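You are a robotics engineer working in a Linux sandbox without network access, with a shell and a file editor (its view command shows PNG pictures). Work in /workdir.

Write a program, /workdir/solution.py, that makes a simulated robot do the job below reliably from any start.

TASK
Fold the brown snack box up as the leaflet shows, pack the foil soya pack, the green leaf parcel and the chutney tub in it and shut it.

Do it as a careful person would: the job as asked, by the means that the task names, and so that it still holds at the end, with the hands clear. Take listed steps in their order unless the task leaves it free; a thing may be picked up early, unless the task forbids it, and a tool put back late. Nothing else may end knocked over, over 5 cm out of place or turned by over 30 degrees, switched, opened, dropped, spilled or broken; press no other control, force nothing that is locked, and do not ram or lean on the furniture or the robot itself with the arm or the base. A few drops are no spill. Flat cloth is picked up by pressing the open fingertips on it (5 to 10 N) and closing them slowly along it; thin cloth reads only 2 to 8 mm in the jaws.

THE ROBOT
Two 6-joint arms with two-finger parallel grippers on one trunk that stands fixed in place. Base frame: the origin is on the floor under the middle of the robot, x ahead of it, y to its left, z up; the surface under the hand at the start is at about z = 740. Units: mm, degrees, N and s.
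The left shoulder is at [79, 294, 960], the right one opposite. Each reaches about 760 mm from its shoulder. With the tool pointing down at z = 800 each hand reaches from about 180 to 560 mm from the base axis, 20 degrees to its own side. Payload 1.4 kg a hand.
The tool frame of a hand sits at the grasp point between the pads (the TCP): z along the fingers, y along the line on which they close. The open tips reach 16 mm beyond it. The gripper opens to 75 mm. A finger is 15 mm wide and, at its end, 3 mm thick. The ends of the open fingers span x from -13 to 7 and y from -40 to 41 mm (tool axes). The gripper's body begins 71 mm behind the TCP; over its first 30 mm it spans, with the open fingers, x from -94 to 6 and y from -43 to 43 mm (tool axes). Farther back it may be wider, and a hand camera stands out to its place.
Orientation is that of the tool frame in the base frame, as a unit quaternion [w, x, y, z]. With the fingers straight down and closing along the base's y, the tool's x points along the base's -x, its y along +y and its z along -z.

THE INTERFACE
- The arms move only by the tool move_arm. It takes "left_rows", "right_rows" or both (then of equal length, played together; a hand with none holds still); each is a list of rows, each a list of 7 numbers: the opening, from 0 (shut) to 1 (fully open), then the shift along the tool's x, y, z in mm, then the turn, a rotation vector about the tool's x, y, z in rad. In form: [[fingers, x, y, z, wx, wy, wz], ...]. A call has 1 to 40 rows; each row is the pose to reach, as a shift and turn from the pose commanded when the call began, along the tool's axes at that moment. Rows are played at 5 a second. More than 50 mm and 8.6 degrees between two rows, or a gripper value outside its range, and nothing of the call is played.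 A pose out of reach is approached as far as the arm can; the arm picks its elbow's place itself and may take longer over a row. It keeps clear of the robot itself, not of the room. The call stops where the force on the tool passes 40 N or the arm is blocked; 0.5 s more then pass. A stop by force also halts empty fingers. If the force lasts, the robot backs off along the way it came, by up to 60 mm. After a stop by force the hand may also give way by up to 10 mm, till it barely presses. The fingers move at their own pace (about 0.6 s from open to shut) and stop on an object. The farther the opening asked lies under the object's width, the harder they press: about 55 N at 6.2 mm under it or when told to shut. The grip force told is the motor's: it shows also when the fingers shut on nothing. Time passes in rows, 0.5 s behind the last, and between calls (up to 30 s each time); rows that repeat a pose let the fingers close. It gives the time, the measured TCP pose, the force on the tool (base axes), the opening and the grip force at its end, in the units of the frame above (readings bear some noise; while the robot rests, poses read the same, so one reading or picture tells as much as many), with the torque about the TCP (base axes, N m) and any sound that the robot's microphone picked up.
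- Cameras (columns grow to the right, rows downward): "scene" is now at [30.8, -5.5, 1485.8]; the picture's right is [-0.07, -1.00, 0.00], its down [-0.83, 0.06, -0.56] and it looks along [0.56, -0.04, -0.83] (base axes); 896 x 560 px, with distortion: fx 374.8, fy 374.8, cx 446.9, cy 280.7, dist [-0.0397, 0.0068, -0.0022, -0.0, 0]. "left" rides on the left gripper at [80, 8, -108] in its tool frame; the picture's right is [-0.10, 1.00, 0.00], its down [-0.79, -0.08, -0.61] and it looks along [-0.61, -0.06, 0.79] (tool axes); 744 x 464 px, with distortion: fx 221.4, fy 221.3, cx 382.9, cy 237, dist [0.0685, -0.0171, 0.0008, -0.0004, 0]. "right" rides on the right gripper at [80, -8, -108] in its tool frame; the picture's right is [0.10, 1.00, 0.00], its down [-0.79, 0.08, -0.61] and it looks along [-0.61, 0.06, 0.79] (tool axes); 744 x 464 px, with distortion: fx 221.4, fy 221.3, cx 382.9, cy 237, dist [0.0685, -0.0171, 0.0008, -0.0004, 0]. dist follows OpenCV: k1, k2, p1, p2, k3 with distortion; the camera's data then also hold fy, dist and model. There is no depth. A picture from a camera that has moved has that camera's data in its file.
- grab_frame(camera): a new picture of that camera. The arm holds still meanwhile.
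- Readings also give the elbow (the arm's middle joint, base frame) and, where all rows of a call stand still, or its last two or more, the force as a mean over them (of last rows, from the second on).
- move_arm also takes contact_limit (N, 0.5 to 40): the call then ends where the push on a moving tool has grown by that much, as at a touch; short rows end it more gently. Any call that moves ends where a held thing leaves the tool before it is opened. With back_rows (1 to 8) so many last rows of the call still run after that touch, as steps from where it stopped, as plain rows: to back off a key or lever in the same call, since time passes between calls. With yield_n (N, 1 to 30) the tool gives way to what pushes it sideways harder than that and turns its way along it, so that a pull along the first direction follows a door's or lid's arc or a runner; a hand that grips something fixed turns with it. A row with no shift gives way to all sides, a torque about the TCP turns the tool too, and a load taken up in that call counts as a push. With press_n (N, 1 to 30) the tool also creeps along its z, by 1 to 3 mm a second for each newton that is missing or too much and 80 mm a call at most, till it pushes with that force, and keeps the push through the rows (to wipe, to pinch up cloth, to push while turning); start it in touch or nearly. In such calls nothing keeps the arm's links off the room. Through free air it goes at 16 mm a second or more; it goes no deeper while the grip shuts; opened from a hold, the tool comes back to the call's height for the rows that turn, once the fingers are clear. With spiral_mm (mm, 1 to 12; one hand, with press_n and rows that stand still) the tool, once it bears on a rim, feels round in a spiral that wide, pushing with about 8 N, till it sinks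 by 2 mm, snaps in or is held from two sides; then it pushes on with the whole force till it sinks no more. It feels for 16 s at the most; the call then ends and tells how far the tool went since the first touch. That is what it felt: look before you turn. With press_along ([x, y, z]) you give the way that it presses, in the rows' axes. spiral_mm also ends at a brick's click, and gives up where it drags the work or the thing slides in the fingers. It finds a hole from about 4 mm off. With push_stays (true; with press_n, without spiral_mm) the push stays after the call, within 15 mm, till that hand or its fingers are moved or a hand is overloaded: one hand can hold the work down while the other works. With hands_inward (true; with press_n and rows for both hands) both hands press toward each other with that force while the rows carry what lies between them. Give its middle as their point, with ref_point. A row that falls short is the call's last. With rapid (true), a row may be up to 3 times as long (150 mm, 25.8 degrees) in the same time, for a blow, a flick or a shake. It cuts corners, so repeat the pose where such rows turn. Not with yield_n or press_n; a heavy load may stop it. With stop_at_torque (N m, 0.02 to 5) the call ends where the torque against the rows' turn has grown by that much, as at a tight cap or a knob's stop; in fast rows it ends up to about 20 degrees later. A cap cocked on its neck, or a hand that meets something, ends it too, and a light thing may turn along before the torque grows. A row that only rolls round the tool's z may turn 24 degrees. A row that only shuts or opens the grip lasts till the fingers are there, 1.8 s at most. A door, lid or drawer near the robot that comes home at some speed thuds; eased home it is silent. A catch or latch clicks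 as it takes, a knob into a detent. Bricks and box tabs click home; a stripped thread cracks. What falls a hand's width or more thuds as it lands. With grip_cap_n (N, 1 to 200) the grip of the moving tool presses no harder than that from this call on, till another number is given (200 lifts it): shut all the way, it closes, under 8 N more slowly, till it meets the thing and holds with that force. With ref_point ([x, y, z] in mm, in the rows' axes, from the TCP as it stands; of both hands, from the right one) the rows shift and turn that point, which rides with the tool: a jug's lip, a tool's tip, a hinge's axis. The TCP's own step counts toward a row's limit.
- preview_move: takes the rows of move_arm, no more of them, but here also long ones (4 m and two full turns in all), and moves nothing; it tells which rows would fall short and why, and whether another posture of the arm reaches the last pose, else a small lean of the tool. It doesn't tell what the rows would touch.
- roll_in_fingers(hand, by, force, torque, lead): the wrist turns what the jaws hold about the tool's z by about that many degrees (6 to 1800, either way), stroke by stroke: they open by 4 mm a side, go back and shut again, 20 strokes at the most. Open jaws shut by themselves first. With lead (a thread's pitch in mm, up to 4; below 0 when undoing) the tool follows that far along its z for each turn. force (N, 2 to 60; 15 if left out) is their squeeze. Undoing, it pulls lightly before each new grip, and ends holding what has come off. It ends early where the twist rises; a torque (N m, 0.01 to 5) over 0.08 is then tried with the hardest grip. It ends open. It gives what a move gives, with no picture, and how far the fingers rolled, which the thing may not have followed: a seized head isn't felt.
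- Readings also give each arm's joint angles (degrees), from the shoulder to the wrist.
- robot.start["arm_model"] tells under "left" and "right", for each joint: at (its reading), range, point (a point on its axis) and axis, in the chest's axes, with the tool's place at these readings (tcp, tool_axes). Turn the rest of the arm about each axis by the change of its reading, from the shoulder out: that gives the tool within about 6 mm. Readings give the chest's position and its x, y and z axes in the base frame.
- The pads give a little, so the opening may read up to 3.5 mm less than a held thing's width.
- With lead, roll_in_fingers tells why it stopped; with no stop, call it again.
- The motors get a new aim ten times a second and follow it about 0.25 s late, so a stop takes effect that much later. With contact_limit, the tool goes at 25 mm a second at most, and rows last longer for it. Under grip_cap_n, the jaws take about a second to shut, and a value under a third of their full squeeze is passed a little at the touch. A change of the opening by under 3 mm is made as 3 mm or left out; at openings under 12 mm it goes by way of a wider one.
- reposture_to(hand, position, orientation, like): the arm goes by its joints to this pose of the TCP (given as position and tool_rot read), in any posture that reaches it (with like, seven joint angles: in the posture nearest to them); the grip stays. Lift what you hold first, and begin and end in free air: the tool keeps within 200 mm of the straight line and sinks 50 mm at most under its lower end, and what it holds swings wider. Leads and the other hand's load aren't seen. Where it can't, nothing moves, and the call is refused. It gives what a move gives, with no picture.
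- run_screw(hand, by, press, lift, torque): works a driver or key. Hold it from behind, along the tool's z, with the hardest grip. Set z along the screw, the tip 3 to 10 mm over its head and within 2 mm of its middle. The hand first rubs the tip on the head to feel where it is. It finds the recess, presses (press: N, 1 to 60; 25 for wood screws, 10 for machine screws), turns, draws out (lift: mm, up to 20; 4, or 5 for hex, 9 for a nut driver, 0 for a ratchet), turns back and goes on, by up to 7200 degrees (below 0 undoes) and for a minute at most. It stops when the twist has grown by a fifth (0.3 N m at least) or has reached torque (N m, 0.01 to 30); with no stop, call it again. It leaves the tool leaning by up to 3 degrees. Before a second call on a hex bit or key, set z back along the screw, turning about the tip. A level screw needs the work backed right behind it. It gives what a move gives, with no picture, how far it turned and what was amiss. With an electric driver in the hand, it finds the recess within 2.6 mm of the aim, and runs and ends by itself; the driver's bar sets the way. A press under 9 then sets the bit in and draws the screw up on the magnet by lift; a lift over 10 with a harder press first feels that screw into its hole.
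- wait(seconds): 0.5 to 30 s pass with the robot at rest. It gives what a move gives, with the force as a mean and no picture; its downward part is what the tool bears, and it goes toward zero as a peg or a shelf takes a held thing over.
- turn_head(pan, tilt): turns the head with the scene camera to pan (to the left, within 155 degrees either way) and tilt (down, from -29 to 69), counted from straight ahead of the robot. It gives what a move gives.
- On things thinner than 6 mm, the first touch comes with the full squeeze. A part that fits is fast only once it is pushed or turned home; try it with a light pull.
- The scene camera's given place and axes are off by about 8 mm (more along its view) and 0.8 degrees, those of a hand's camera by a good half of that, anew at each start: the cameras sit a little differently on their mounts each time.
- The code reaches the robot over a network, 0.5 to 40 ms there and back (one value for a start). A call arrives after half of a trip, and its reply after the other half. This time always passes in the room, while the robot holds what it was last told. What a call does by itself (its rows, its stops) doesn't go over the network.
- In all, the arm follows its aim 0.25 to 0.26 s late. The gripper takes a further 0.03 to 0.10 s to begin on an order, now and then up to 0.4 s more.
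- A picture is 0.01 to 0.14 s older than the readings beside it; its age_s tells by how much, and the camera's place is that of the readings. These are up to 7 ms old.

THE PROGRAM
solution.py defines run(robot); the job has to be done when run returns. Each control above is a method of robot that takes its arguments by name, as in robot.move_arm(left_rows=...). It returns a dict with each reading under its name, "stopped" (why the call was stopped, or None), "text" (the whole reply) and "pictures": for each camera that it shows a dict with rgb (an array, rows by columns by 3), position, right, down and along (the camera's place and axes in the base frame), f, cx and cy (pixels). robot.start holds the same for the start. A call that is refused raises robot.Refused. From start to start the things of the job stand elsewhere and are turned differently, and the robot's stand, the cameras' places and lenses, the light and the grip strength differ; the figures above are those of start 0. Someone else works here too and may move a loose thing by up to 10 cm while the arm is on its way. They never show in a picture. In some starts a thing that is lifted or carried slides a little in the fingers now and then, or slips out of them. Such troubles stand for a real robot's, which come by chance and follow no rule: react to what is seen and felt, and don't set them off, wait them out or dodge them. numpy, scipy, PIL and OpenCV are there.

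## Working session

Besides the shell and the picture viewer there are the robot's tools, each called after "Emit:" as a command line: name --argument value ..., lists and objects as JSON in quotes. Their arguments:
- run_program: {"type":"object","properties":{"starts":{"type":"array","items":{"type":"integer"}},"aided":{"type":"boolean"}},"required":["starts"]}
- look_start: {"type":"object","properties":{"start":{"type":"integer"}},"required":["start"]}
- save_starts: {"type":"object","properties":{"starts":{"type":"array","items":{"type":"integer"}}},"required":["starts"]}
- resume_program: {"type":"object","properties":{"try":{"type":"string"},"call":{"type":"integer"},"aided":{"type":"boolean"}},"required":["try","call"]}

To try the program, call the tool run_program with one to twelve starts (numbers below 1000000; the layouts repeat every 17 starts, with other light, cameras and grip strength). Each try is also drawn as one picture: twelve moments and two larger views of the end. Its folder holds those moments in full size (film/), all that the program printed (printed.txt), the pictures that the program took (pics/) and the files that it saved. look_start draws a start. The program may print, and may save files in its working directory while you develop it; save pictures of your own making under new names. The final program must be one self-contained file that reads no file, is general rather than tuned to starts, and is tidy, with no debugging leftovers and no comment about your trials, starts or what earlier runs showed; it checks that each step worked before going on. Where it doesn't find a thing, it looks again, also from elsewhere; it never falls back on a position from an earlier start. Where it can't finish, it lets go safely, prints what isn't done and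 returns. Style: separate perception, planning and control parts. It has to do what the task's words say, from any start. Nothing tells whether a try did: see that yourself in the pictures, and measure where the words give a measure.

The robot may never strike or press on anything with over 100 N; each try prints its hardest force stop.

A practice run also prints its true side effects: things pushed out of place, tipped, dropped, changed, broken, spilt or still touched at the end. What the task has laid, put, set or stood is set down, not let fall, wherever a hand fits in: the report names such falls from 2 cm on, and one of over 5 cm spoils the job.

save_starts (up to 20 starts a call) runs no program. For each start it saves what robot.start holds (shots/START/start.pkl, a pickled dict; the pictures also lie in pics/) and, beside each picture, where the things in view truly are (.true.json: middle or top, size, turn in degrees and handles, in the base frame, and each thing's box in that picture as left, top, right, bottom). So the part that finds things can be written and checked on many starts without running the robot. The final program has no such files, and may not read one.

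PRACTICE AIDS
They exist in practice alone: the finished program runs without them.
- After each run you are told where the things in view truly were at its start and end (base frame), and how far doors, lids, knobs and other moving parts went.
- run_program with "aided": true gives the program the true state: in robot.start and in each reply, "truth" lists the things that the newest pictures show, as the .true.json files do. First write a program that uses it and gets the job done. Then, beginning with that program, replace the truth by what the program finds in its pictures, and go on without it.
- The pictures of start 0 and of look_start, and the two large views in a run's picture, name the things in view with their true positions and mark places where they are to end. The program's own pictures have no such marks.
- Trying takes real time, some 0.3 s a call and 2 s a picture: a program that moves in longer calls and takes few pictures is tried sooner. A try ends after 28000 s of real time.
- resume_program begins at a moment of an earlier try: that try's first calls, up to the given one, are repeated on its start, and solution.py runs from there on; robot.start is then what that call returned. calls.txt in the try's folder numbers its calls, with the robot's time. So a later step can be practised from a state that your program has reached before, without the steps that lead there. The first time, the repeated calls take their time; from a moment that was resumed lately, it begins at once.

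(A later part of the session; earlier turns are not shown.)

Emit:
run_program --starts '[0,1,2,7]' --aided true

```text
start 0: the program ran to its end; ended at 1042 s after 617 calls; force stops 1, the hardest at 42 N; side effects: none; picture: runs/076_start0/film.png
truly, at the start (base frame, mm): brown snack box middle [456.0, -72.0, 741.0], turned -165.0 degrees; foil soya pack middle [407.0, 190.0, 750.0], turned 29.0 degrees; brown snack box inside top [456.0, -74.0, 743.0], turned -165.0 degrees; green leaf parcel middle [540.0, 312.0, 750.0], turned 55.0 degrees; chutney tub middle [661.0, 146.0, 750.0], turned -19.0 degrees; brown snack box right side middle [346.0, -102.0, 741.0], turned to 0.0 degrees (shut 90.0, open 0.0); brown snack box right front ear middle [316.0, 11.0, 741.0], turned to -0.0 degrees (shut 90.0, open 0.0); brown snack box right back ear middle [378.0, -215.0, 741.0], turned to 0.0 degrees (shut 90.0, open 0.0); brown snack box front wall middle [425.0, 42.0, 741.0], turned to -0.0 degrees (shut 90.0, open 0.0); brown snack box inner wall middle [409.0, 99.0, 741.0], turned to -0.0 degrees (shut 90.0, open 0.0); brown snack box wall top middle [417.0, 71.0, 741.0], turned to -0.0 degrees (shut 90.0, open 0.0); brown snack box back wall middle [487.0, -186.0, 741.0], turned to -0.0 degrees (shut 90.0, open 0.0); brown snack box left side middle [565.0, -43.0, 741.0], turned to 0.0 degrees (shut 90.0, open 0.0); brown snack box left front ear middle [534.0, 71.0, 741.0], turned to -0.0 degrees (shut 90.0, open 0.0); brown snack box right lid wing middle [418.0, -326.0, 741.0], turned to 0.0 degrees (shut 90.0, open 0.0); brown snack box left back ear middle [596.0, -156.0, 741.0], turned to 0.0 degrees (shut 90.0, open 0.0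)
truly, at the end (base frame, mm): brown snack box middle [418.0, -75.0, 742.0], turned 154.0 degrees; foil soya pack middle [425.0, 272.0, 750.0], turned 0.0 degrees; brown snack box inside top [418.0, -76.0, 743.0], turned 154.0 degrees; green leaf parcel middle [540.0, 312.0, 750.0], turned 55.0 degrees; chutney tub middle [461.0, 344.0, 750.0], turned -19.0 degrees; brown snack box lid flap middle [267.0, -379.0, 742.0], turned to 0.0 degrees (shut 90.0, open 0.0); brown snack box lid middle [316.0, -282.0, 741.0], turned to 0.0 degrees (shut 90.0, open 0.0); brown snack box left lid wing middle [406.0, -331.0, 742.0], turned to 0.3 degrees (shut 90.0, open 0.0); brown snack box right lid wing middle [222.0, -239.0, 742.0], turned to 0.0 degrees (shut 90.0, open 0.0); brown snack box back wall middle [366.0, -181.0, 742.0], turned to -0.0 degrees (shut 90.0, open 0.0); brown snack box left back ear middle [430.0, -180.0, 768.0], turned to 87.6 degrees (shut 90.0, open 0.0); brown snack box right back ear middle [327.0, -128.0, 769.0], turned to 90.5 degrees (shut 90.0, open 0.0); brown snack box left side middle [496.0, -113.0, 768.0], turned to 90.2 degrees (shut 90.0, open 0.0); brown snack box right side middle [340.0, -36.0, 768.0], turned to 88.3 degrees (shut 90.0, open 0.0)
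truly, parts that move: brown snack box right side turns from 90 (shut) to 0 (open) degrees: 0 at the start, 0 to 149.4 on the way, 88.3 at the end; brown snack box right front ear turns from 90 (shut) to 0 (open) degrees: -0 at the start, -33.2 to 163 on the way, 87.8 at the end; brown snack box right back ear turns from 90 (shut) to 0 (open) degrees: 0 at the start, -33.7 to 162.2 on the way, 90.5 at the end; brown snack box front wall turns from 90 (shut) to 0 (open) degrees: -0 at the start, -0.5 to 90.5 on the way, 51.7 at the end; brown snack box inner wall turns from 90 (shut) to 0 (open) degrees: -0 at the start, -0 to 111.7 on the way, 64.3 at the end; brown snack box wall top turns from 90 (shut) to 0 (open) degrees: -0 at the start, -0.1 to 97.1 on the way, 51.7 at the end; brown snack box back wall turns from 90 (shut) to 0 (open) degrees: -0 at the start, -2.2 to 0.2 on the way, -0 at the end; brown snack box left side turns from 90 (shut) to 0 (open) degrees: 0 at the start, 0 to 150.9 on the way, 90.2 at the end

start 1: the program ran to its end; ended at 1979 s after 1174 calls; force stops 2, the hardest at 152 N; side effects: none; picture: runs/076_start1/film.png
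truly, at the start (base frame, mm): brown snack box middle [335.0, -58.0, 741.0], turned 178.0 degrees; foil soya pack middle [301.0, 226.0, 750.0], turned 67.0 degrees; brown snack box inside top [334.0, -59.0, 743.0], turned 178.0 degrees; green leaf parcel middle [465.0, 278.0, 750.0], turned -94.0 degrees; chutney tub middle [539.0, 15.0, 750.0], turned -43.0 degrees; brown snack box right side middle [221.0, -53.0, 741.0], turned to 0.0 degrees (shut 90.0, open 0.0); brown snack box right front ear middle [227.0, 65.0, 741.0], turned to -0.0 degrees (shut 90.0, open 0.0); brown snack box front wall middle [339.0, 61.0, 741.0], turned to -0.0 degrees (shut 90.0, open 0.0); brown snack box right back ear middle [217.0, -170.0, 741.0], turned to 0.0 degrees (shut 90.0, open 0.0); brown snack box wall top middle [341.0, 90.0, 741.0], turned to -0.0 degrees (shut 90.0, open 0.0); brown snack box back wall middle [330.0, -176.0, 741.0], turned to -0.0 degrees (shut 90.0, open 0.0); brown snack box inner wall middle [342.0, 120.0, 741.0], turned to -0.0 degrees (shut 90.0, open 0.0); brown snack box left side middle [448.0, -62.0, 741.0], turned to 0.0 degrees (shut 90.0, open 0.0); brown snack box left front ear middle [452.0, 55.0, 741.0], turned to -0.0 degrees (shut 90.0, open 0.0); brown snack box left back ear middle [443.0, -180.0, 741.0], turned to 0.0 degrees (shut 90.0, open 0.0); brown snack box right lid wing middle [222.0, -288.0, 741.0], turned to 0.0 degrees (shut 90.0, open 0.0)
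truly, at the end (base frame, mm): brown snack box middle [357.0, -27.0, 741.0], turned -159.0 degrees; foil soya pack middle [316.0, -24.0, 753.0], turned -80.0 degrees; brown snack box inside top [357.0, -29.0, 743.0], turned -159.0 degrees; green leaf parcel middle [389.0, 5.0, 753.0], turned 122.0 degrees; chutney tub middle [386.0, -71.0, 753.0], turned -21.0 degrees; brown snack box right lid wing middle [356.0, -259.0, 802.0], turned to 83.0 degrees (shut 90.0, open 0.0); brown snack box lid flap middle [467.0, -309.0, 844.0], turned to 52.3 degrees (shut 90.0, open 0.0); brown snack box lid middle [437.0, -234.0, 782.0], turned to 25.9 degrees (shut 90.0, open 0.0); brown snack box right back ear middle [333.0, -127.0, 769.0], turned to 97.0 degrees (shut 90.0, open 0.0); brown snack box left lid wing middle [512.0, -198.0, 802.0], turned to 88.2 degrees (shut 90.0, open 0.0); brown snack box back wall middle [400.0, -138.0, 742.0], turned to 1.3 degrees (shut 90.0, open 0.0); brown snack box wall top middle [324.0, 55.0, 795.0], turned to 75.6 degrees (shut 90.0, open 0.0); brown snack box front wall middle [323.0, 58.0, 768.0], turned to 89.7 degrees (shut 90.0, open 0.0); brown snack box right side middle [275.0, -59.0, 768.0], turned to 88.5 degrees (shut 90.0, open 0.0); brown snack box inner wall middle [326.0, 51.0, 770.0], turned to 103.4 degrees (shut 90.0, open 0.0); brown snack box left back ear middle [442.0, -87.0, 769.0], turned to 94.1 degrees (shut 90.0, open 0.0)
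truly, parts that move: brown snack box right side turns from 90 (shut) to 0 (open) degrees: 0 at the start, 0 to 144.7 on the way, 88.5 at the end; brown snack box right front ear turns from 90 (shut) to 0 (open) degrees: -0 at the start, -20 to 162.5 on the way, 89.6 at the end; brown snack box front wall turns from 90 (shut) to 0 (open) degrees: -0 at the start, -0.1 to 90.5 on the way, 89.7 at the end; brown snack box right back ear turns from 90 (shut) to 0 (open) degrees: 0 at the start, -20.3 to 162 on the way, 97 at the end; brown snack box wall top turns from 90 (shut) to 0 (open) degrees: -0 at the start, -0.2 to 88.5 on the way, 75.6 at the end; brown snack box back wall turns from 90 (shut) to 0 (open) degrees: -0 at the start, -1.2 to 14.7 on the way, 1.3 at the end; brown snack box inner wall turns from 90 (shut) to 0 (open) degrees: -0 at the start, -0 to 109 on the way, 103.4 at the end; brown snack box left side turns from 90 (shut) to 0 (open) degrees: 0 at the start, 0 to 145.7 on the way, 88.5 at the end

start 2: the program ran to its end; ended at 384 s after 291 calls; force stops 1, the hardest at 40 N; side effects: none; picture: runs/076_start2/film.png
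truly, at the start (base frame, mm): brown snack box middle [430.0, -152.0, 741.0], turned -173.0 degrees; foil soya pack middle [368.0, 249.0, 750.0], turned -119.0 degrees; brown snack box inside top [430.0, -154.0, 743.0], turned -173.0 degrees; green leaf parcel middle [537.0, 201.0, 750.0], turned -10.0 degrees; chutney tub middle [346.0, 126.0, 750.0], turned 49.0 degrees; brown snack box right front ear middle [303.0, -49.0, 741.0], turned to -0.0 degrees (shut 90.0, open 0.0); brown snack box right side middle [317.0, -165.0, 741.0], turned to 0.0 degrees (shut 90.0, open 0.0); brown snack box front wall middle [415.0, -34.0, 741.0], turned to -0.0 degrees (shut 90.0, open 0.0); brown snack box wall top middle [412.0, -5.0, 741.0], turned to -0.0 degrees (shut 90.0, open 0.0); brown snack box inner wall middle [408.0, 24.0, 741.0], turned to -0.0 degrees (shut 90.0, open 0.0); brown snack box right back ear middle [332.0, -282.0, 741.0], turned to 0.0 degrees (shut 90.0, open 0.0); brown snack box left front ear middle [528.0, -21.0, 741.0], turned to -0.0 degrees (shut 90.0, open 0.0); brown snack box back wall middle [444.0, -269.0, 741.0], turned to -0.0 degrees (shut 90.0, open 0.0); brown snack box left side middle [542.0, -138.0, 741.0], turned to 0.0 degrees (shut 90.0, open 0.0); brown snack box left back ear middle [556.0, -255.0, 741.0], turned to 0.0 degrees (shut 90.0, open 0.0); brown snack box right lid wing middle [356.0, -397.0, 741.0], turned to 0.0 degrees (shut 90.0, open 0.0)
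truly, at the end (base frame, mm): brown snack box middle [409.0, -160.0, 742.0], turned -172.0 degrees; foil soya pack middle [368.0, 249.0, 750.0], turned -119.0 degrees; brown snack box inside top [409.0, -161.0, 743.0], turned -172.0 degrees; green leaf parcel middle [512.0, 265.0, 750.0], turned -2.0 degrees; chutney tub middle [286.0, 276.0, 750.0], turned 48.0 degrees; brown snack box right lid wing middle [340.0, -407.0, 742.0], turned to 0.0 degrees (shut 90.0, open 0.0); brown snack box right back ear middle [314.0, -292.0, 742.0], turned to 0.0 degrees (shut 90.0, open 0.0); brown snack box lid middle [442.0, -389.0, 741.0], turned to 0.0 degrees (shut 90.0, open 0.0); brown snack box lid flap middle [457.0, -496.0, 742.0], turned to 0.0 degrees (shut 90.0, open 0.0); brown snack box back wall middle [426.0, -277.0, 742.0], turned to -0.0 degrees (shut 90.0, open 0.0); brown snack box right side middle [297.0, -176.0, 742.0], turned to 0.0 degrees (shut 90.0, open 0.0); brown snack box left lid wing middle [544.0, -378.0, 742.0], turned to 0.0 degrees (shut 90.0, open 0.0); brown snack box left back ear middle [537.0, -260.0, 749.0], turned to 0.0 degrees (shut 90.0, open 0.0); cup rack middle [365.0, 785.0, 748.0], turned -90.0 degrees; brown snack box right front ear middle [281.0, -59.0, 742.0], turned to 0.1 degrees (shut 90.0, open 0.0)
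truly, parts that move: brown snack box right front ear turns from 90 (shut) to 0 (open) degrees: -0 at the start, -0 to 0.1 on the way, 0.1 at the end; brown snack box right side turns from 90 (shut) to 0 (open) degrees: 0 at the start, 0 to 0 on the way, 0 at the end; brown snack box front wall turns from 90 (shut) to 0 (open) degrees: -0 at the start, -0 to 0.1 on the way, 0 at the end; brown snack box wall top turns from 90 (shut) to 0 (open) degrees: -0 at the start, -0 to -0 on the way, -0 at the end; brown snack box inner wall turns from 90 (shut) to 0 (open) degrees: -0 at the start, -0 to -0 on the way, -0 at the end; brown snack box right back ear turns from 90 (shut) to 0 (open) degrees: 0 at the start, 0 to 0 on the way, 0 at the end; brown snack box left front ear turns from 90 (shut) to 0 (open) degrees: -0 at the start, -0 to -0 on the way, 0 at the end; brown snack box back wall turns from 90 (shut) to 0 (open) degrees: -0 at the start, -0 to -0 on the way, -0 at the end

start 7: the program ran to its end; ended at 1258 s after 756 calls; force stops 2, the hardest at 40 N; side effects: none; picture: runs/076_start7/film.png
truly, at the start (base frame, mm): brown snack box middle [342.0, -2.0, 741.0], turned -165.0 degrees; foil soya pack middle [311.0, 342.0, 750.0], turned -113.0 degrees; brown snack box inside top [343.0, -4.0, 743.0], turned -165.0 degrees; green leaf parcel middle [491.0, 335.0, 750.0], turned 63.0 degrees; chutney tub middle [460.0, 206.0, 750.0], turned -74.0 degrees; brown snack box right side middle [233.0, -32.0, 741.0], turned to 0.0 degrees (shut 90.0, open 0.0); brown snack box right front ear middle [203.0, 82.0, 741.0], turned to -0.0 degrees (shut 90.0, open 0.0); brown snack box front wall middle [311.0, 112.0, 741.0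], turned to -0.0 degrees (shut 90.0, open 0.0); brown snack box wall top middle [304.0, 141.0, 741.0], turned to -0.0 degrees (shut 90.0, open 0.0); brown snack box right back ear middle [264.0, -145.0, 741.0], turned to 0.0 degrees (shut 90.0, open 0.0); brown snack box inner wall middle [296.0, 169.0, 741.0], turned to -0.0 degrees (shut 90.0, open 0.0); brown snack box back wall middle [373.0, -116.0, 741.0], turned to -0.0 degrees (shut 90.0, open 0.0); brown snack box left side middle [452.0, 27.0, 741.0], turned to 0.0 degrees (shut 90.0, open 0.0); brown snack box left front ear middle [421.0, 141.0, 741.0], turned to -0.0 degrees (shut 90.0, open 0.0); brown snack box left back ear middle [482.0, -86.0, 741.0], turned to 0.0 degrees (shut 90.0, open 0.0); brown snack box right lid wing middle [305.0, -256.0, 741.0], turned to 0.0 degrees (shut 90.0, open 0.0)
truly, at the end (base frame, mm): brown snack box middle [399.0, -20.0, 741.0], turned 173.0 degrees; foil soya pack middle [311.0, 342.0, 750.0], turned -113.0 degrees; brown snack box inside top [399.0, -21.0, 743.0], turned 173.0 degrees; green leaf parcel middle [491.0, 335.0, 750.0], turned 63.0 degrees; chutney tub middle [460.0, 206.0, 750.0], turned -74.0 degrees; brown snack box lid flap middle [368.0, -266.0, 912.0], turned to 1.4 degrees (shut 90.0, open 0.0); brown snack box right lid wing middle [273.0, -198.0, 823.0], turned to 0.1 degrees (shut 90.0, open 0.0); brown snack box lid middle [375.0, -209.0, 820.0], turned to 52.5 degrees (shut 90.0, open 0.0); brown snack box left lid wing middle [477.0, -223.0, 823.0], turned to 0.2 degrees (shut 90.0, open 0.0); brown snack box back wall middle [385.0, -137.0, 744.0], turned to 5.3 degrees (shut 90.0, open 0.0); brown snack box right back ear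 middle [331.0, -100.0, 769.0], turned to 90.7 degrees (shut 90.0, open 0.0); brown snack box left back ear middle [445.0, -115.0, 768.0], turned to 89.8 degrees (shut 90.0, open 0.0); brown snack box wall top middle [411.0, 68.0, 795.0], turned to 76.9 degrees (shut 90.0, open 0.0); brown snack box front wall middle [411.0, 71.0, 768.0], turned to 89.6 degrees (shut 90.0, open 0.0)
truly, parts that move: brown snack box right side turns from 90 (shut) to 0 (open) degrees: 0 at the start, 0 to 146.5 on the way, 88.7 at the end; brown snack box right front ear turns from 90 (shut) to 0 (open) degrees: -0 at the start, -24.3 to 162.4 on the way, 89.6 at the end; brown snack box front wall turns from 90 (shut) to 0 (open) degrees: -0 at the start, -0.2 to 90.4 on the way, 89.6 at the end; brown snack box wall top turns from 90 (shut) to 0 (open) degrees: -0 at the start, -0.1 to 89.1 on the way, 76.9 at the end; brown snack box right back ear turns from 90 (shut) to 0 (open) degrees: 0 at the start, -24.6 to 162.3 on the way, 90.7 at the end; brown snack box inner wall turns from 90 (shut) to 0 (open) degrees: -0 at the start, -0 to 110 on the way, 102.1 at the end; brown snack box back wall turns from 90 (shut) to 0 (open) degrees: -0 at the start, -1.4 to 5.3 on the way, 5.3 at the end; brown snack box left side turns from 90 (shut) to 0 (open) degrees: 0 at the start, 0 to 151 on the way, 89.9 at the end
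```

```bash
cat /tmp/dry1011.txt | cut -c1-200
```

```text
LAYOUT 10 table 248.0 306.0 leaflet [ 627. -553.] -20 225
   set_a   set_aside x350 x_shift9 left flip0 spin78 lean-43 leaf(647,34,-1) y255 P8 
   rake   rake   rake   rake   rake   rake left roll0 tub(469,131,0) P0 
   rake left roll90 swing-22 veer59 tub(442,182,0) P9 
   rake left roll90 veer80 tub(384,185,0) P14 
   rake left roll-90 swing14 veer-72 tub(326,193,0) P12 
FAILED the chutney tub cannot be brought into reach
   calls 75 rows 653 cpu 15
LAYOUT 11 table 292.0 294.0 leaflet [ 728. -204.] 1 305
   set_a   set_aside x350 turn-3 left flip0 spin-55 lean-37 tub(614,34,0) y249 P6 
   rake right roll90 lean28 swing10 leaf(654,-138,-61) P1 
   rake   rake   rake   rake   rake left roll-90 veer30 leaf(500,107,-61) P5 
   rake left roll-90 veer44 stroke61 leaf(448,135,-61) P8 
   rake left roll90 swing-24 veer80 leaf(403,154,-61) P17 
   rake left roll-90 veer74 leaf(345,155,-61) P11 
FAILED the green leaf parcel cannot be brought into reach
   calls 75 rows 644 cpu 18
```

```bash
cd /workdir/runs; for s in 0 2; do echo == $s; cut -c1-170 076_start$s/log.txt; done
```

```text
== 0
57 ready views 11 11 G [ -3.1 -11.    0.4] leaflet [ 723. -184.   -5.  439.]
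57 set_aside x420 left flip0 soya(406,176,28) y260 P1 
63   locate [-1.6  3.2  0. ] err [-1.4  0.7 -0.8]
78   look (456,-83,15)
78 set_aside x420 x_shift34 left flip0 lean-30 tub(659,134,0) y335 P7 
83   locate [3.  0.8 0. ] err [ 3.1 -0.5 -0.4]
103   look (456,-83,15)
103 pry left yaw90 tilt25 along-23 RS P10 
115   look (453,-83,15) RS=4 RFE=1 RBE=2
115 pry left yaw90 tilt25 along-16 RS P9 
127   look (452,-82,15) RS=24 RFE=1 RBE=1
127 pry left yaw90 tilt25 along-23 RS P10 
144   look (450,-83,15) RS=40 RFE=0 RBE=1
144 pry left yaw90 tilt25 along-26 RS P10 
158   look (448,-83,15) RS=71 RFE=-1 RBE=1
158 crease_over left yaw90 tilt25 along-6 lean33 RS P10 
162 ! crease_ov:9 stopped stopped in row 13 (left hand): the arm was blocked (hand on something outside); the commanded pose is now the measured one
162 ! INT stopped in row 13 (left hand): the arm was blocked (hand on something outside); the commanded pose i
172   look (447,-83,15) RS=71 RFE=-1 RBE=1
172 crease_over left yaw90 tilt25 along-12 lean35 RS P10 
181 ! crease_ov:9 stopped stopped in row 13 (left hand): the arm was blocked (hand on something outside); the commanded pose is now the measured one
181 ! INT stopped in row 13 (left hand): the arm was blocked (hand on something outside); the commanded pose i
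191   look (445,-82,15) RS=71 RFE=-1 RBE=1
191 crease_over left yaw90 tilt25 along-16 lean37 RS P10 
208   look (449,-80,15) RS=90 RFE=-18 RBE=-17
208 slide right yaw-90 ->(371,-69,-1) RS P0 
223   look (372,-70,-1) RS=85
223 pry right yaw90 LS P2 
235 ! pry:24 stopped stopped in row 2 (right hand): the held thing left the tool; the commanded pose is now the measured one
241   look (365,-72,0) LS=27 LFE=0 LBE=0
241 pry right yaw90 LS P0 
258   look (364,-72,0) LS=58 LFE=1 LBE=1
258 crease_over right yaw90 LS P0 
272   look (350,-72,0) LS=89 LFE=-19 LBE=-18
272 fold_ear yaw-90 roll180 LFE spot-230 P4 
303   look (350,-72,0) LFE=87
303 slide left yaw90 ->(408,-49,-25) RS P0 
324   look (409,-48,-26) RS=85
324 fold_ear yaw-90 roll180 RFE spot-230 P0 
356   look (409,-48,-25) RFE=90
356 slide left yaw90 ->(380,-50,-3) RS P0 
373   look (380,-50,-3) RS=85
373 fold_ear yaw90 roll180 LBE spot170 P0 
405   look (375,-46,-6) LBE=87
405 fold_ear yaw90 tilt78 lead23 roll-90 RBE spot170 P6 
431   look (374,-46,-6) RBE=92
431 slide left yaw90 ->(416,-76,-25) RS P0 
456   look (418,-78,-25) RS=84
456 roll_front_wall tilt-37 along50 side_yaw90 top_yaw0 top_turn-10 top_tilt3 top_lean21 P6 
475 ! roll_fron:49 stopped stopped in row 5 (left hand): the arm was blocked; the commanded pose is now the measured one
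475 ! INT stopped in row 5 (left hand): the arm was blocked; the commanded pose is now the measured one
490   look (416,-83,-26) FW=89 WT=78/70* IW=96/109*
490 roll_front_wall tilt-41 along55 side_yaw90 top_yaw0 top_turn-9 top_lean17 top_along-51 P5 
516 ! roll_fron:50 left hand out of reach, approached as far as the arm can row 1 (row 1: the arm can't take that pose from this posture; short by 0.0 mm and 6.0 degrees)
517 ! roll_fron:50 stopped stopped in row 3 (right hand): the force on the tool passed its limit at 42 N (the readings are from after the stop); the commande
517 ! INT stopped in row 3 (right hand): the force on the tool passed its limit at 42 N (the readings are from
532   look (417,-85,-25) FW=50 WT=55 IW=62
532 roll_front_wall tilt-39 along53 side_yaw90 top_yaw0 top_turn-3 top_lean19 P6 
555 ! roll_fron:49 stopped stopped in row 5 (left hand): the arm was blocked; the commanded pose is now the measured one
555 ! INT stopped in row 5 (left hand): the arm was blocked; the commanded pose is now the measured one
556 ! back_out stopped stopped in row 1 (left hand): the arm was blocked; the commanded pose is now the measured one
570   look (417,-85,-25) FW=51 WT=54 IW=63
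570 roll_front_wall tilt-42 along52 side_yaw90 top_yaw0 top_turn-11 top_lean17 P6 
602 ! roll_fron:49 stopped stopped in row 5 (left hand): the arm was blocked; the commanded pose is now the measured one
602 ! INT stopped in row 5 (left hand): the arm was blocked; the commanded pose is now the measured one
603 ! back_out stopped stopped in row 1 (left hand): the arm was blocked; the commanded pose is now the measured one
617   look (418,-86,-26) FW=51 WT=52 IW=66
617 FAILED Failed('the front wall does not lock') []
617 end t=1042 cpu=92 @(417,-86,742,-25,t0) RS=88 LS=90 RFE=88 LFE=90 RBE=90 LBE=88 FW=52 WT=52 IW=64 tub(458,332,750,t0) soya(422,260,750,t0) leaf(537,301,750,t0)
== 2
57 ready views 11 11 G [12.5 -6.2 -0.2] leaflet [ 689. -155.   -4.  440.]
57 set_aside x280 x_shift22 left flip0 spin74 tub(359,121,0) y271 P1 
62   locate [-1.1  0.4  0. ] err [-1.7 -0.   0.2]
78   look (443,-156,6)
78 set_aside x490 x_shift40 left flip0 spin90 lean-8 leaf(550,195,-10) y262 P2 
88   locate [3.6 2.4 0.1] err [3.3 1.6 0.2]
109   look (443,-156,6)
109 pry right yaw-90 LS P4 
118 ! pry:17 stopped stopped in row 10 (right hand): the arm was blocked (hand on something outside); the commanded pose is now the measured one
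118 ! INT stopped in row 10 (right hand): the arm was blocked (hand on something outside); the commanded pose 
128   look (441,-157,6) LS=1 LFE=0 LBE=-0
128 pry right yaw-90 LS P3 
137 ! pry:17 stopped stopped in row 10 (right hand): the arm was blocked (hand on something outside); the commanded pose is now the measured one
137 ! INT stopped in row 10 (right hand): the arm was blocked (hand on something outside); the commanded pose 
147   look (439,-158,7) LS=1 LFE=1 LBE=1
147 pry right yaw-90 LS P2 
156 ! pry:17 stopped stopped in row 10 (right hand): the arm was blocked (hand on something outside); the commanded pose is now the measured one
156 ! INT stopped in row 10 (right hand): the arm was blocked (hand on something outside); the commanded pose 
166   look (437,-158,7) LS=2 LFE=1 LBE=0
166 pry right yaw-90 LS P1 
175 ! pry:17 stopped stopped in row 10 (right hand): the arm was blocked (hand on something outside); the commanded pose is now the measured one
175 ! INT stopped in row 10 (right hand): the arm was blocked (hand on something outside); the commanded pose 
185   look (434,-160,7) LS=1 LFE=0 LBE=0
185 pry right yaw-90 LS P0 
193 ! pry:17 stopped stopped in row 8 (right hand): the force on the tool passed its limit at 40 N (the readings are from after the stop); the commande
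193 ! INT stopped in row 8 (right hand): the force on the tool passed its limit at 40 N (the readings are from
203   look (434,-160,7) LS=1 LFE=1 LBE=0
203 pry right yaw-90 LS P0 
220   look (428,-162,7) LS=17 LFE=1 LBE=1
220 pry right yaw-90 LS P0 
229 ! pry:17 stopped stopped in row 11 (right hand): the arm was blocked (hand on something outside); the commanded pose is now the measured one
229 ! INT stopped in row 11 (right hand): the arm was blocked (hand on something outside); the commanded pose 
239   look (428,-163,7) LS=18 LFE=-0 LBE=0
239 pry right yaw-90 LS P0 
243 ! pry:17 stopped stopped in row 11 (right hand): the arm was blocked (hand on something outside); the commanded pose is now the measured one
243 ! INT stopped in row 11 (right hand): the arm was blocked (hand on something outside); the commanded pose 
253   look (426,-163,7) LS=18 LFE=1 LBE=0
253 pry right yaw-90 LS P0 
262 ! pry:17 stopped stopped in row 11 (right hand): the arm was blocked (hand on something outside); the commanded pose is now the measured one
262 ! INT stopped in row 11 (right hand): the arm was blocked (hand on something outside); the commanded pose 
272   look (423,-164,7) LS=17 LFE=-0 LBE=0
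272 pry right yaw-90 LS P0 
281 ! pry:17 stopped stopped in row 11 (right hand): the arm was blocked (hand on something outside); the commanded pose is now the measured one
281 ! INT stopped in row 11 (right hand): the arm was blocked (hand on something outside); the commanded pose 
291   look (422,-164,7) LS=17 LFE=1 LBE=0
291 FAILED Failed('the left side does not stay up') []
291 end t=383 cpu=21 @(422,-164,742,7,t0) LS=16 tub(300,271,750,t0) soya(382,244,750,t0) leaf(526,260,750,t0)
```

```bash
cd /workdir/dev; cat > L <<'E'
#!/bin/bash
# L [run_prefix] [from] [to]
for d in $(ls -d /workdir/runs/${1}* | sort | tail -${N:-1}); do echo $d; awk -v a=${2:-0} -v b=${3:-99999} '$1>=a && $1<=b' $d/log.txt | grep -v '! INT stopped' | sed 's/; the commande.*//; s/stopped stopped in/stop/; s/(the readings are.*//; s/the force on the tool passed its limit/force/; s/the arm was //; s/(hand on something outside)/(outside)/; s/out of reach, approached as far as the arm can/OOR/; s/the arm can.t take that pose from this posture/posture/' | sed -z 's/\n[0-9]* *  look/ =>/g; s/\n[0-9]*   locate/ loc/g' | cut -c1-200; done
E
bash L 076_start1; bash L 076_start7
```

```text
/workdir/runs/076_start1
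57 ready views 11 11 G [-1.4  2.2 -0.5] leaflet [ 632. -177.   -5.  440.]
57 set_aside x350 left flip0 soya(300,227,67) y260 P0  loc [-0.4  1.   0.1] err [-2.4  2.4  0.8] => (333,-55,-2)
78 set_aside x490 x_shift45 left flip0 spin-27 lean-21 tub(537,16,0) y260 P4  loc [1.1 2.6 0. ] err [0.1 3.4 0.5] => (334,-55,-2)
110 pry right yaw90 LS P0  => (328,-55,-2) LS=24 LFE=0 LBE=0
122 pry right yaw90 LS P0  => (329,-54,-2) LS=57 LFE=1 LBE=1
139 crease_over right yaw90 LS P1  => (313,-60,0) LS=26 LFE=1 LBE=2
156 pry right yaw90 LS P0  => (312,-59,0) LS=67 LFE=1 LBE=1
169 crease_over right yaw90 lean34 LS P2  => (294,-60,2) ERR[ 3.9 -0.5  0.6] LS=89 LFE=-6 LBE=-9
186 slide right yaw90 along14 angle98 ->(415,-30,11) LS P2  => (413,-25,11) LS=86
211 pry left yaw90 tilt25 RS P9  => (410,-25,11) RS=5 RFE=0 RBE=2
226 pry left yaw90 tilt24 along5 RS P9  => (409,-25,11) RS=23 RFE=1 RBE=1
241 pry left yaw90 tilt25 RS P8  => (407,-25,11) RS=51 RFE=0 RBE=2
256 pry left yaw90 tilt25 along-4 RS P9  => (403,-25,11) RS=72 RFE=-1 RBE=1
271 crease_over right yaw-90 tilt-15 lean30 RS P8  => (436,-18,8) RS=82 RFE=-2 RBE=-2
287 crease_over right yaw-90 tilt-24 lean30 RS P10  => (466,-16,3) RS=83 RFE=-1 RBE=-2
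302 slide left yaw90 ->(376,-51,-12) RS P0  => (375,-47,-11) RS=82
318 crease_over right yaw-90 lean35 RS P2  => (389,-52,-13) RS=86 RFE=-7 RBE=-8
330 slide left yaw90 ->(365,-39,-3) RS P0  => (366,-39,-3) RS=86
353 fold_ear yaw-90 tilt84 roll180 LFE spot-230 P1  => (367,-39,-3) LFE=90
387 fold_ear yaw-90 tilt82 lead19 roll90 RFE spot-230 P5  => (367,-39,-3) RFE=91
418 fold_ear yaw90 roll180 LBE spot170 P0  => (366,-39,-3) LBE=89
447 fold_ear yaw90 tilt72 lead7 roll-90 RBE spot169 P4  => (366,-39,-3) RBE=90
478 slide left yaw90 ->(407,-66,-25) RS P0  => (408,-66,-25) RS=83
503 roll_front_wall tilt-41 along53 side_yaw90 side_along-35 top_yaw0 top_turn-24 top_lean17 P7 
532 ! roll_fron:52/release:2 stop row 2 (right hand): force at 152 N  => (404,-65,-26) FW=89 WT=75 IW=99/107*
547 roll_front_wall tilt-43 along55 side_yaw90 top_yaw0 top_tilt6 top_lean18 top_along-58 P7  => (397,-61,-25) ERR[-1.2  0.4  1.3] FW=89 WT=79 IW=97/103*
623 roll_front_wall tilt-43 along50 side_yaw90 top_yaw0 top_turn6 top_tilt11 top_lean20 top_along-59 P9 
653 ! roll_fron:52/release:2 stop row 2 (right hand): force at 78 N  => (395,-61,-24) FW=90 WT=79 IW=96/104*
668 roll_front_wall tilt-42 side_yaw90 top_yaw0 top_turn-13 top_tilt3 top_lean16 top_along-59 P5 
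710 ! roll_fron:62 heard click, click => (388,-68,-23) ERR[0.1 1.  1.1] FW=90 WT=78 IW=97
723 slide left yaw-90 tilt-3 ->(379,-36,-5) FW P0  => (380,-33,-4)
746 raise_back_wall yaw90 tilt3 handle_along-16 P1  => (385,-24,-4) BW=15 LID=34
784 slide left yaw-90 ->(397,24,-32) FW P0  => (396,24,-31) ERR[-2.   0.4  0.6]
799 fold_lid_panel yaw90 LW tilt58 along-30 peak156 seconds25 lead26 swing27 turn0 P6 FL:3 => (396,23,-31) LW=90
833 slide left yaw-90 ->(344,-22,42) FW P0  => (344,-17,40)
855 fold_lid_panel yaw90 handle_along-24 RW tilt-49 along40 peak156 seconds25 lead19 swing-14 turn-45 P9  => (350,-18,17) RW=87
893 fold_lid_panel yaw90 FL tilt22 along-16 peak120 seconds0 lead18 swing0 turn10 P0  => (355,-22,23) FL=61
930 pack flip0 end0 spin-66 lean-9 tub(533,255,0) P2  loc [0.4 3.4 0. ] err [-1.5  3.4  0.5] => (354,-22,23)
952 pack flip0 end180 soya(348,260,0) P0  loc [0.  1.5 0. ] err [-2.2  0.4  0.5] => (351,-24,22)
974 pack flip0 end180 leaf(465,279,87) P0  loc [ 1.7  0.3 -1.1] err [2.  1.7 0.5] => (351,-25,22)
997 shut_lid tilt15 stop_tilt17 P3  => (354,-23,21) BW=4 LID=20 FL=88/57
1039 shut_lid tilt14 stop_tilt15 P2  => (354,-23,21) BW=4 LID=21 FL=88/54
1083 shut_lid tilt14 stop_tilt15 P2  => (355,-24,21) BW=4 LID=22 FL=88/53
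1128 shut_lid tilt14 stop_tilt14 P2  => (355,-24,21) BW=4 LID=22 FL=88/52
1174 FAILED Failed('the lid does not stay shut') []
1174 end t=1979 cpu=154 @(355,-24,741,20,t0) RS=88 LS=88 RFE=90 LFE=90 RBE=97 LBE=94 FW=90 WT=76 IW=103 LID=26 RW=83 LW=88 FL=52 tub(384,-69,753,t0) soya(314,-21,753,t0) leaf(388,6,753,t0)
/workdir/runs/076_start7
57 ready views 11 11 G [ 7.4 -2.1 -0.1] leaflet [618.  22. -19. 433.]
57 pry left yaw-90 along10 LS P1 
68 ! pry:20 stop row 13 (left hand): force at 40 N  => (345,-4,15) LS=24 LFE=4 LBE=3
79 pry left yaw-90 tilt-6 LS P2  => (342,-5,16) LS=42 LFE=1 LBE=1
96 pry left yaw-90 LS P1  => (338,-6,16) LS=72 LFE=1 LBE=2
113 crease_over left yaw-90 LS P0  => (327,-6,18) LS=89 LFE=-18 LBE=-19
130 slide right yaw-90 ->(395,-122,7) LS P0  => (394,-123,7) LS=83
149 pry right yaw90 along5 lean29 RS P17 
156 ! pry:17 stop row 10 (right hand): blocked (outside) => (394,-122,7) RS=2 RFE=2 RBE=1
166 pry right yaw90 along8 lean29 RS P17 
173 ! pry:17 stop row 8 (right hand): force at 40 N  => (394,-122,7) RS=2 RFE=1 RBE=1
183 pry right yaw90 along8 lean29 RS P17 
190 ! pry:17 stop row 10 (right hand): blocked (outside) => (394,-122,7) RS=2 RFE=2 RBE=1
200 pry right yaw90 along5 lean29 RS P17  => (395,-122,7) RS=15 RFE=2 RBE=2
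214 slide right yaw90 tilt8 along-13 ->(400,-48,-19) LS P1  => (400,-48,-18) LS=85
239 pry right yaw-90 tilt-10 along15 lean36 RS P14  => (402,-48,-18) RS=27 RFE=2 RBE=3
254 pry right yaw-90 tilt-14 lean39 RS P10  => (399,-47,-18) ERR[-2.6  0.6 -0.2] RS=60 RFE=1 RBE=-0
269 crease_over right yaw-90 tilt-9 lean35 RS P4  => (407,-51,-19) RS=87 RFE=-11 RBE=-12
281 slide right yaw-90 ->(335,-50,-3) RS P0  => (334,-47,-3) RS=85
303 fold_ear yaw-90 roll180 LFE spot-230 P0  => (334,-47,-3) LFE=88
331 fold_ear yaw-90 tilt72 lead20 roll90 RFE spot-230 P7  => (334,-47,-2) RFE=92
360 fold_ear yaw90 roll180 LBE spot170 P0  => (332,-46,-3) LBE=88
391 slide right yaw-90 ->(380,-58,12) RS P0  => (377,-58,11) RS=84
412 fold_ear yaw90 roll180 RBE spot170 P0  => (377,-58,11) RBE=91
445 slide left yaw90 ->(402,-71,-25) RS P0  => (399,-70,-24) RS=84
460 roll_front_wall tilt-39 side_yaw90 side_along-28 top_yaw180 top_turn21 top_tilt20 top_lean18 P11  => (397,-65,-23) ERR[-2.1 -0.   0.2] FW=89 WT=83/74* IW=98/105*
538 roll_front_wall tilt-35 along54 side_yaw90 top_yaw0 top_tilt6 top_lean22 top_along-62 P8 
582 ! roll_fron:62 heard click, click => (393,-62,-22) ERR[-2.1  0.4  0.2] FW=89 WT=83 IW=98
595 slide left yaw-90 ->(382,-51,-8) FW P0  => (383,-47,-8) ERR[-3.2  1.4 -0.1]
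617 raise_back_wall yaw90 tilt6 along3 P2  => (390,-38,-7) BW=8 LID=43
651 raise_back_wall yaw90 tilt5 P1  => (395,-32,-7) ERR[-2.8  2.5  0.4] BW=8 LID=48
685 raise_back_wall yaw90 tilt5 along3 handle_along-5 P1  => (400,-26,-7) ERR[-2.7  1.5 -0.4] BW=6 LID=52
722 raise_back_wall yaw90 tilt5 along3 handle_along-5 P1  => (404,-18,-7) BW=7 LID=51
756 FAILED Failed('the back wall does not come up') []
756 end t=1257 cpu=93 @(406,-20,741,-7,t0) RS=89 LS=90 RFE=90 LFE=90 RBE=91 LBE=90 FW=90 WT=77 IW=102 BW=5 LID=52 tub(468,205,750,t0) soya(319,341,750,t0) leaf(499,334,750,t0)
```

```bash
cd /workdir/dev; bash T 076_start2 109 130; bash T 076_start2 185 230; bash T 076_start7 149 158;  bash T 076_start7 200 214
```

```text
# 109 look (443,-156,6)
# 109 pry right yaw-90 LS P4 
# 118 ! :17 stopped stopped in row 10 (right hand): the arm was blocked (hand on something outside); the commanded pose is now the measured one
118 :17 R10 F[5 1 4] w75.0 
# 118 ! INT stopped in row 10 (right hand): the arm was blocked (hand on something outside); the commanded pose 
121 back_out R7 F[3 0 -1] w75.0 @(441,-156,742,6,t0) 
# 128 look (441,-157,6) LS=1 LFE=0 LBE=-0
# 128 pry right yaw-90 LS P3 
# 185 look (434,-160,7) LS=1 LFE=0 LBE=0
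# 185 pry right yaw-90 LS P0 
# 193 ! :17 stopped stopped in row 8 (right hand): the force on the tool passed its limit at 40 N (the readings are from after the stop); the commande
193 :17 R10 F[1 1 1] w75.0 
# 193 ! INT stopped in row 8 (right hand): the force on the tool passed its limit at 40 N (the readings are from
# 203 look (434,-160,7) LS=1 LFE=1 LBE=0
# 203 pry right yaw-90 LS P0 
212 :17 R10 F[-4 -1 28] w74.2 
213 :18 R4 F[3 2 26] w67.2 
214 :20 R13 F[9 4 18] w39.5 @(428,-162,741,7,t0) LS=16
215 :24 R13 F[3 -1 -3] w75.0 
# 220 look (428,-162,7) LS=17 LFE=1 LBE=1
# 220 pry right yaw-90 LS P0 
# 229 ! :17 stopped stopped in row 11 (right hand): the arm was blocked (hand on something outside); the commanded pose is now the measured one
229 :17 R11 F[4 0 3] w75.0 
# 229 ! INT stopped in row 11 (right hand): the arm was blocked (hand on something outside); the commanded pose 
# 149 look (394,-123,7) LS=83
# 149 pry right yaw90 along5 lean29 RS P17 
# 156 ! :17 stopped stopped in row 10 (right hand): the arm was blocked (hand on something outside); the commanded pose is now the measured one
156 :17 R10 F[1 0 2] w75.0 
# 156 ! INT stopped in row 10 (right hand): the arm was blocked (hand on something outside); the commanded pose 
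# 200 look (394,-122,7) RS=2 RFE=2 RBE=1
# 200 pry right yaw90 along5 lean29 RS P17 
206 :17 R10 F[-3 -2 27] w74.5 
207 :18 R4 F[-5 -2 25] w66.5 
208 :20 R10 F[-5 -2 30] w61.5 RS=40
209 :24 R11 F[-1 0 -1] w75.0 RS=15
# 214 look (395,-122,7) RS=15 RFE=2 RBE=2
# 214 slide right yaw90 tilt8 along-13 ->(400,-48,-19) LS P1 
```

```bash
cd /workdir/dev; bash T 076_start1 503 536; bash T 076_start1 560 612 | grep -v "^[0-9]* roll_fron:62" 
```

```text
# 503 look (408,-66,-25) RS=83
# 503 roll_front_wall tilt-41 along53 side_yaw90 side_along-35 top_yaw0 top_turn-24 top_lean17 P7 
513 :38 L4 F[0 -1 2] w0.0 
521 :40/take_hold:3 R5 F[1 0 1] w34.5 
522 :40/take_hold:5 R7 F[1 0 1] w2.0 @(409,-67,741,-26,t0) LS=90
523 :42 R4 F[-1 -1 -1] w2.0 @(407,-68,759,-26,t8) LS=81
524 :43 L4 F[5 2 -1] w0.0 @(406,-71,758,-26,t9) 
525 :44 L5 F[4 2 -3] w0.0 R5 F[0 -2 3] w2.0 @(406,-70,747,-26,t2) LS=92 FW=15 WT=8 IW=7
526 :45 L40 F[1 -5 10] w65.3 R40 F[1 1 20] w2.0 @(405,-69,741,-26,t0) RS=89 LS=90 FW=89 WT=88 IW=70
527 :48 L5 F[2 0 11] w45.2 R5 F[0 0 21] w2.0 IW=73
528 :48 L3 F[-1 1 7] w30.4 R3 F[0 0 22] w2.0 
529 :49 L5 F[3 -4 2] w8.5 R5 F[0 0 22] w2.0 WT=71 IW=109
530 :50 L3 F[2 -3 2] w14.6 WT=70
531 :51 L7 F[2 -2 1] w9.0 WT=72
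# 532 ! :52/release:2 stopped stopped in row 2 (right hand): the force on the tool passed its limit at 152 N (the readings are from after the stop); the command
532 :52/release:2 R6 F[-1 -1 3] w25.4 @(405,-67,741,-27,t0) 
# 532 ! INT stopped in row 2 (right hand): the force on the tool passed its limit at 152 N (the readings are fro
535 back_out L3 F[1 -1 1] w30.9 IW=107
564 :40/take_hold:3 R5 F[1 0 0] w34.1 
566 :40/take_hold:5 R7 F[-2 -2 0] w2.0 @(403,-66,742,-26,t0) 
567 :43 L3 F[2 2 0] w45.1 
568 :44 L1 F[4 2 -1] w45.2 R1 F[-2 -2 1] w2.0 
569 :45 L15 F[0 4 0] w45.1 R15 F[-2 -4 20] w2.1 FW=90 WT=74 IW=105
570 :48 L6 F[1 -4 12] w45.2 R6 F[1 1 21] w2.0 
571 :48 L3 F[0 0 8] w30.3 R3 F[1 0 20] w2.0 
572 :49 L5 F[1 -4 4] w8.5 R5 F[0 -1 21] w2.0 
573 :50 L3 F[2 -2 4] w15.5 
574 :51 L7 F[1 -4 3] w8.8 
575 :52/release:2 R6 F[0 -1 -2] w30.0 
576 :52/release:3 R4 F[-2 0 -2] w30.0 
579 :57 R2 F[-4 -3 0] w8.1 
582 :59 R5 F[-1 -1 1] w8.1 
583 :62 R5 F[1 1 14] w8.1 
584 :62 R3 F[3 2 21] w7.9 
585 :62 R3 F[2 1 26] w7.9 
586 :62 R3 F[-2 -2 27] w7.9 
587 :62 R3 F[1 0 30] w7.9 
588 :62 R3 F[0 1 31] w7.9 
589 :63 R7 F[-3 -2 -1] w8.1 WT=75
590 :57 R1 F[6 4 0] w8.1 
592 :59 R5 F[2 2 0] w8.1 
593 :62 R5 F[-2 0 2] w8.1 
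594 :62 R3 F[-3 0 8] w8.1 
595 :62 R3 F[1 2 12] w7.9 
596 :62 R3 F[5 3 18] w7.9 
597 :62 R3 F[2 2 19] w7.9 
598 :62 R3 F[3 3 21] w7.8 
599 :63 R7 F[6 4 0] w8.1 
600 :57 R1 F[-7 -4 0] w8.1 
604 :59 R5 F[-2 0 4] w8.1 
605 :62 R5 F[3 2 17] w7.9 
606 :62 R3 F[-2 -3 22] w7.9 
607 :62 R3 F[-1 0 25] w7.9 
608 :62 R3 F[3 2 30] w7.9 
609 :62 R3 F[2 1 32] w7.9 
610 :62 R3 F[3 1 33] w7.9 
611 :63 R7 F[4 2 1] w8.1 IW=104
612 :66 R2 F[3 3 -1] w8.1 
```

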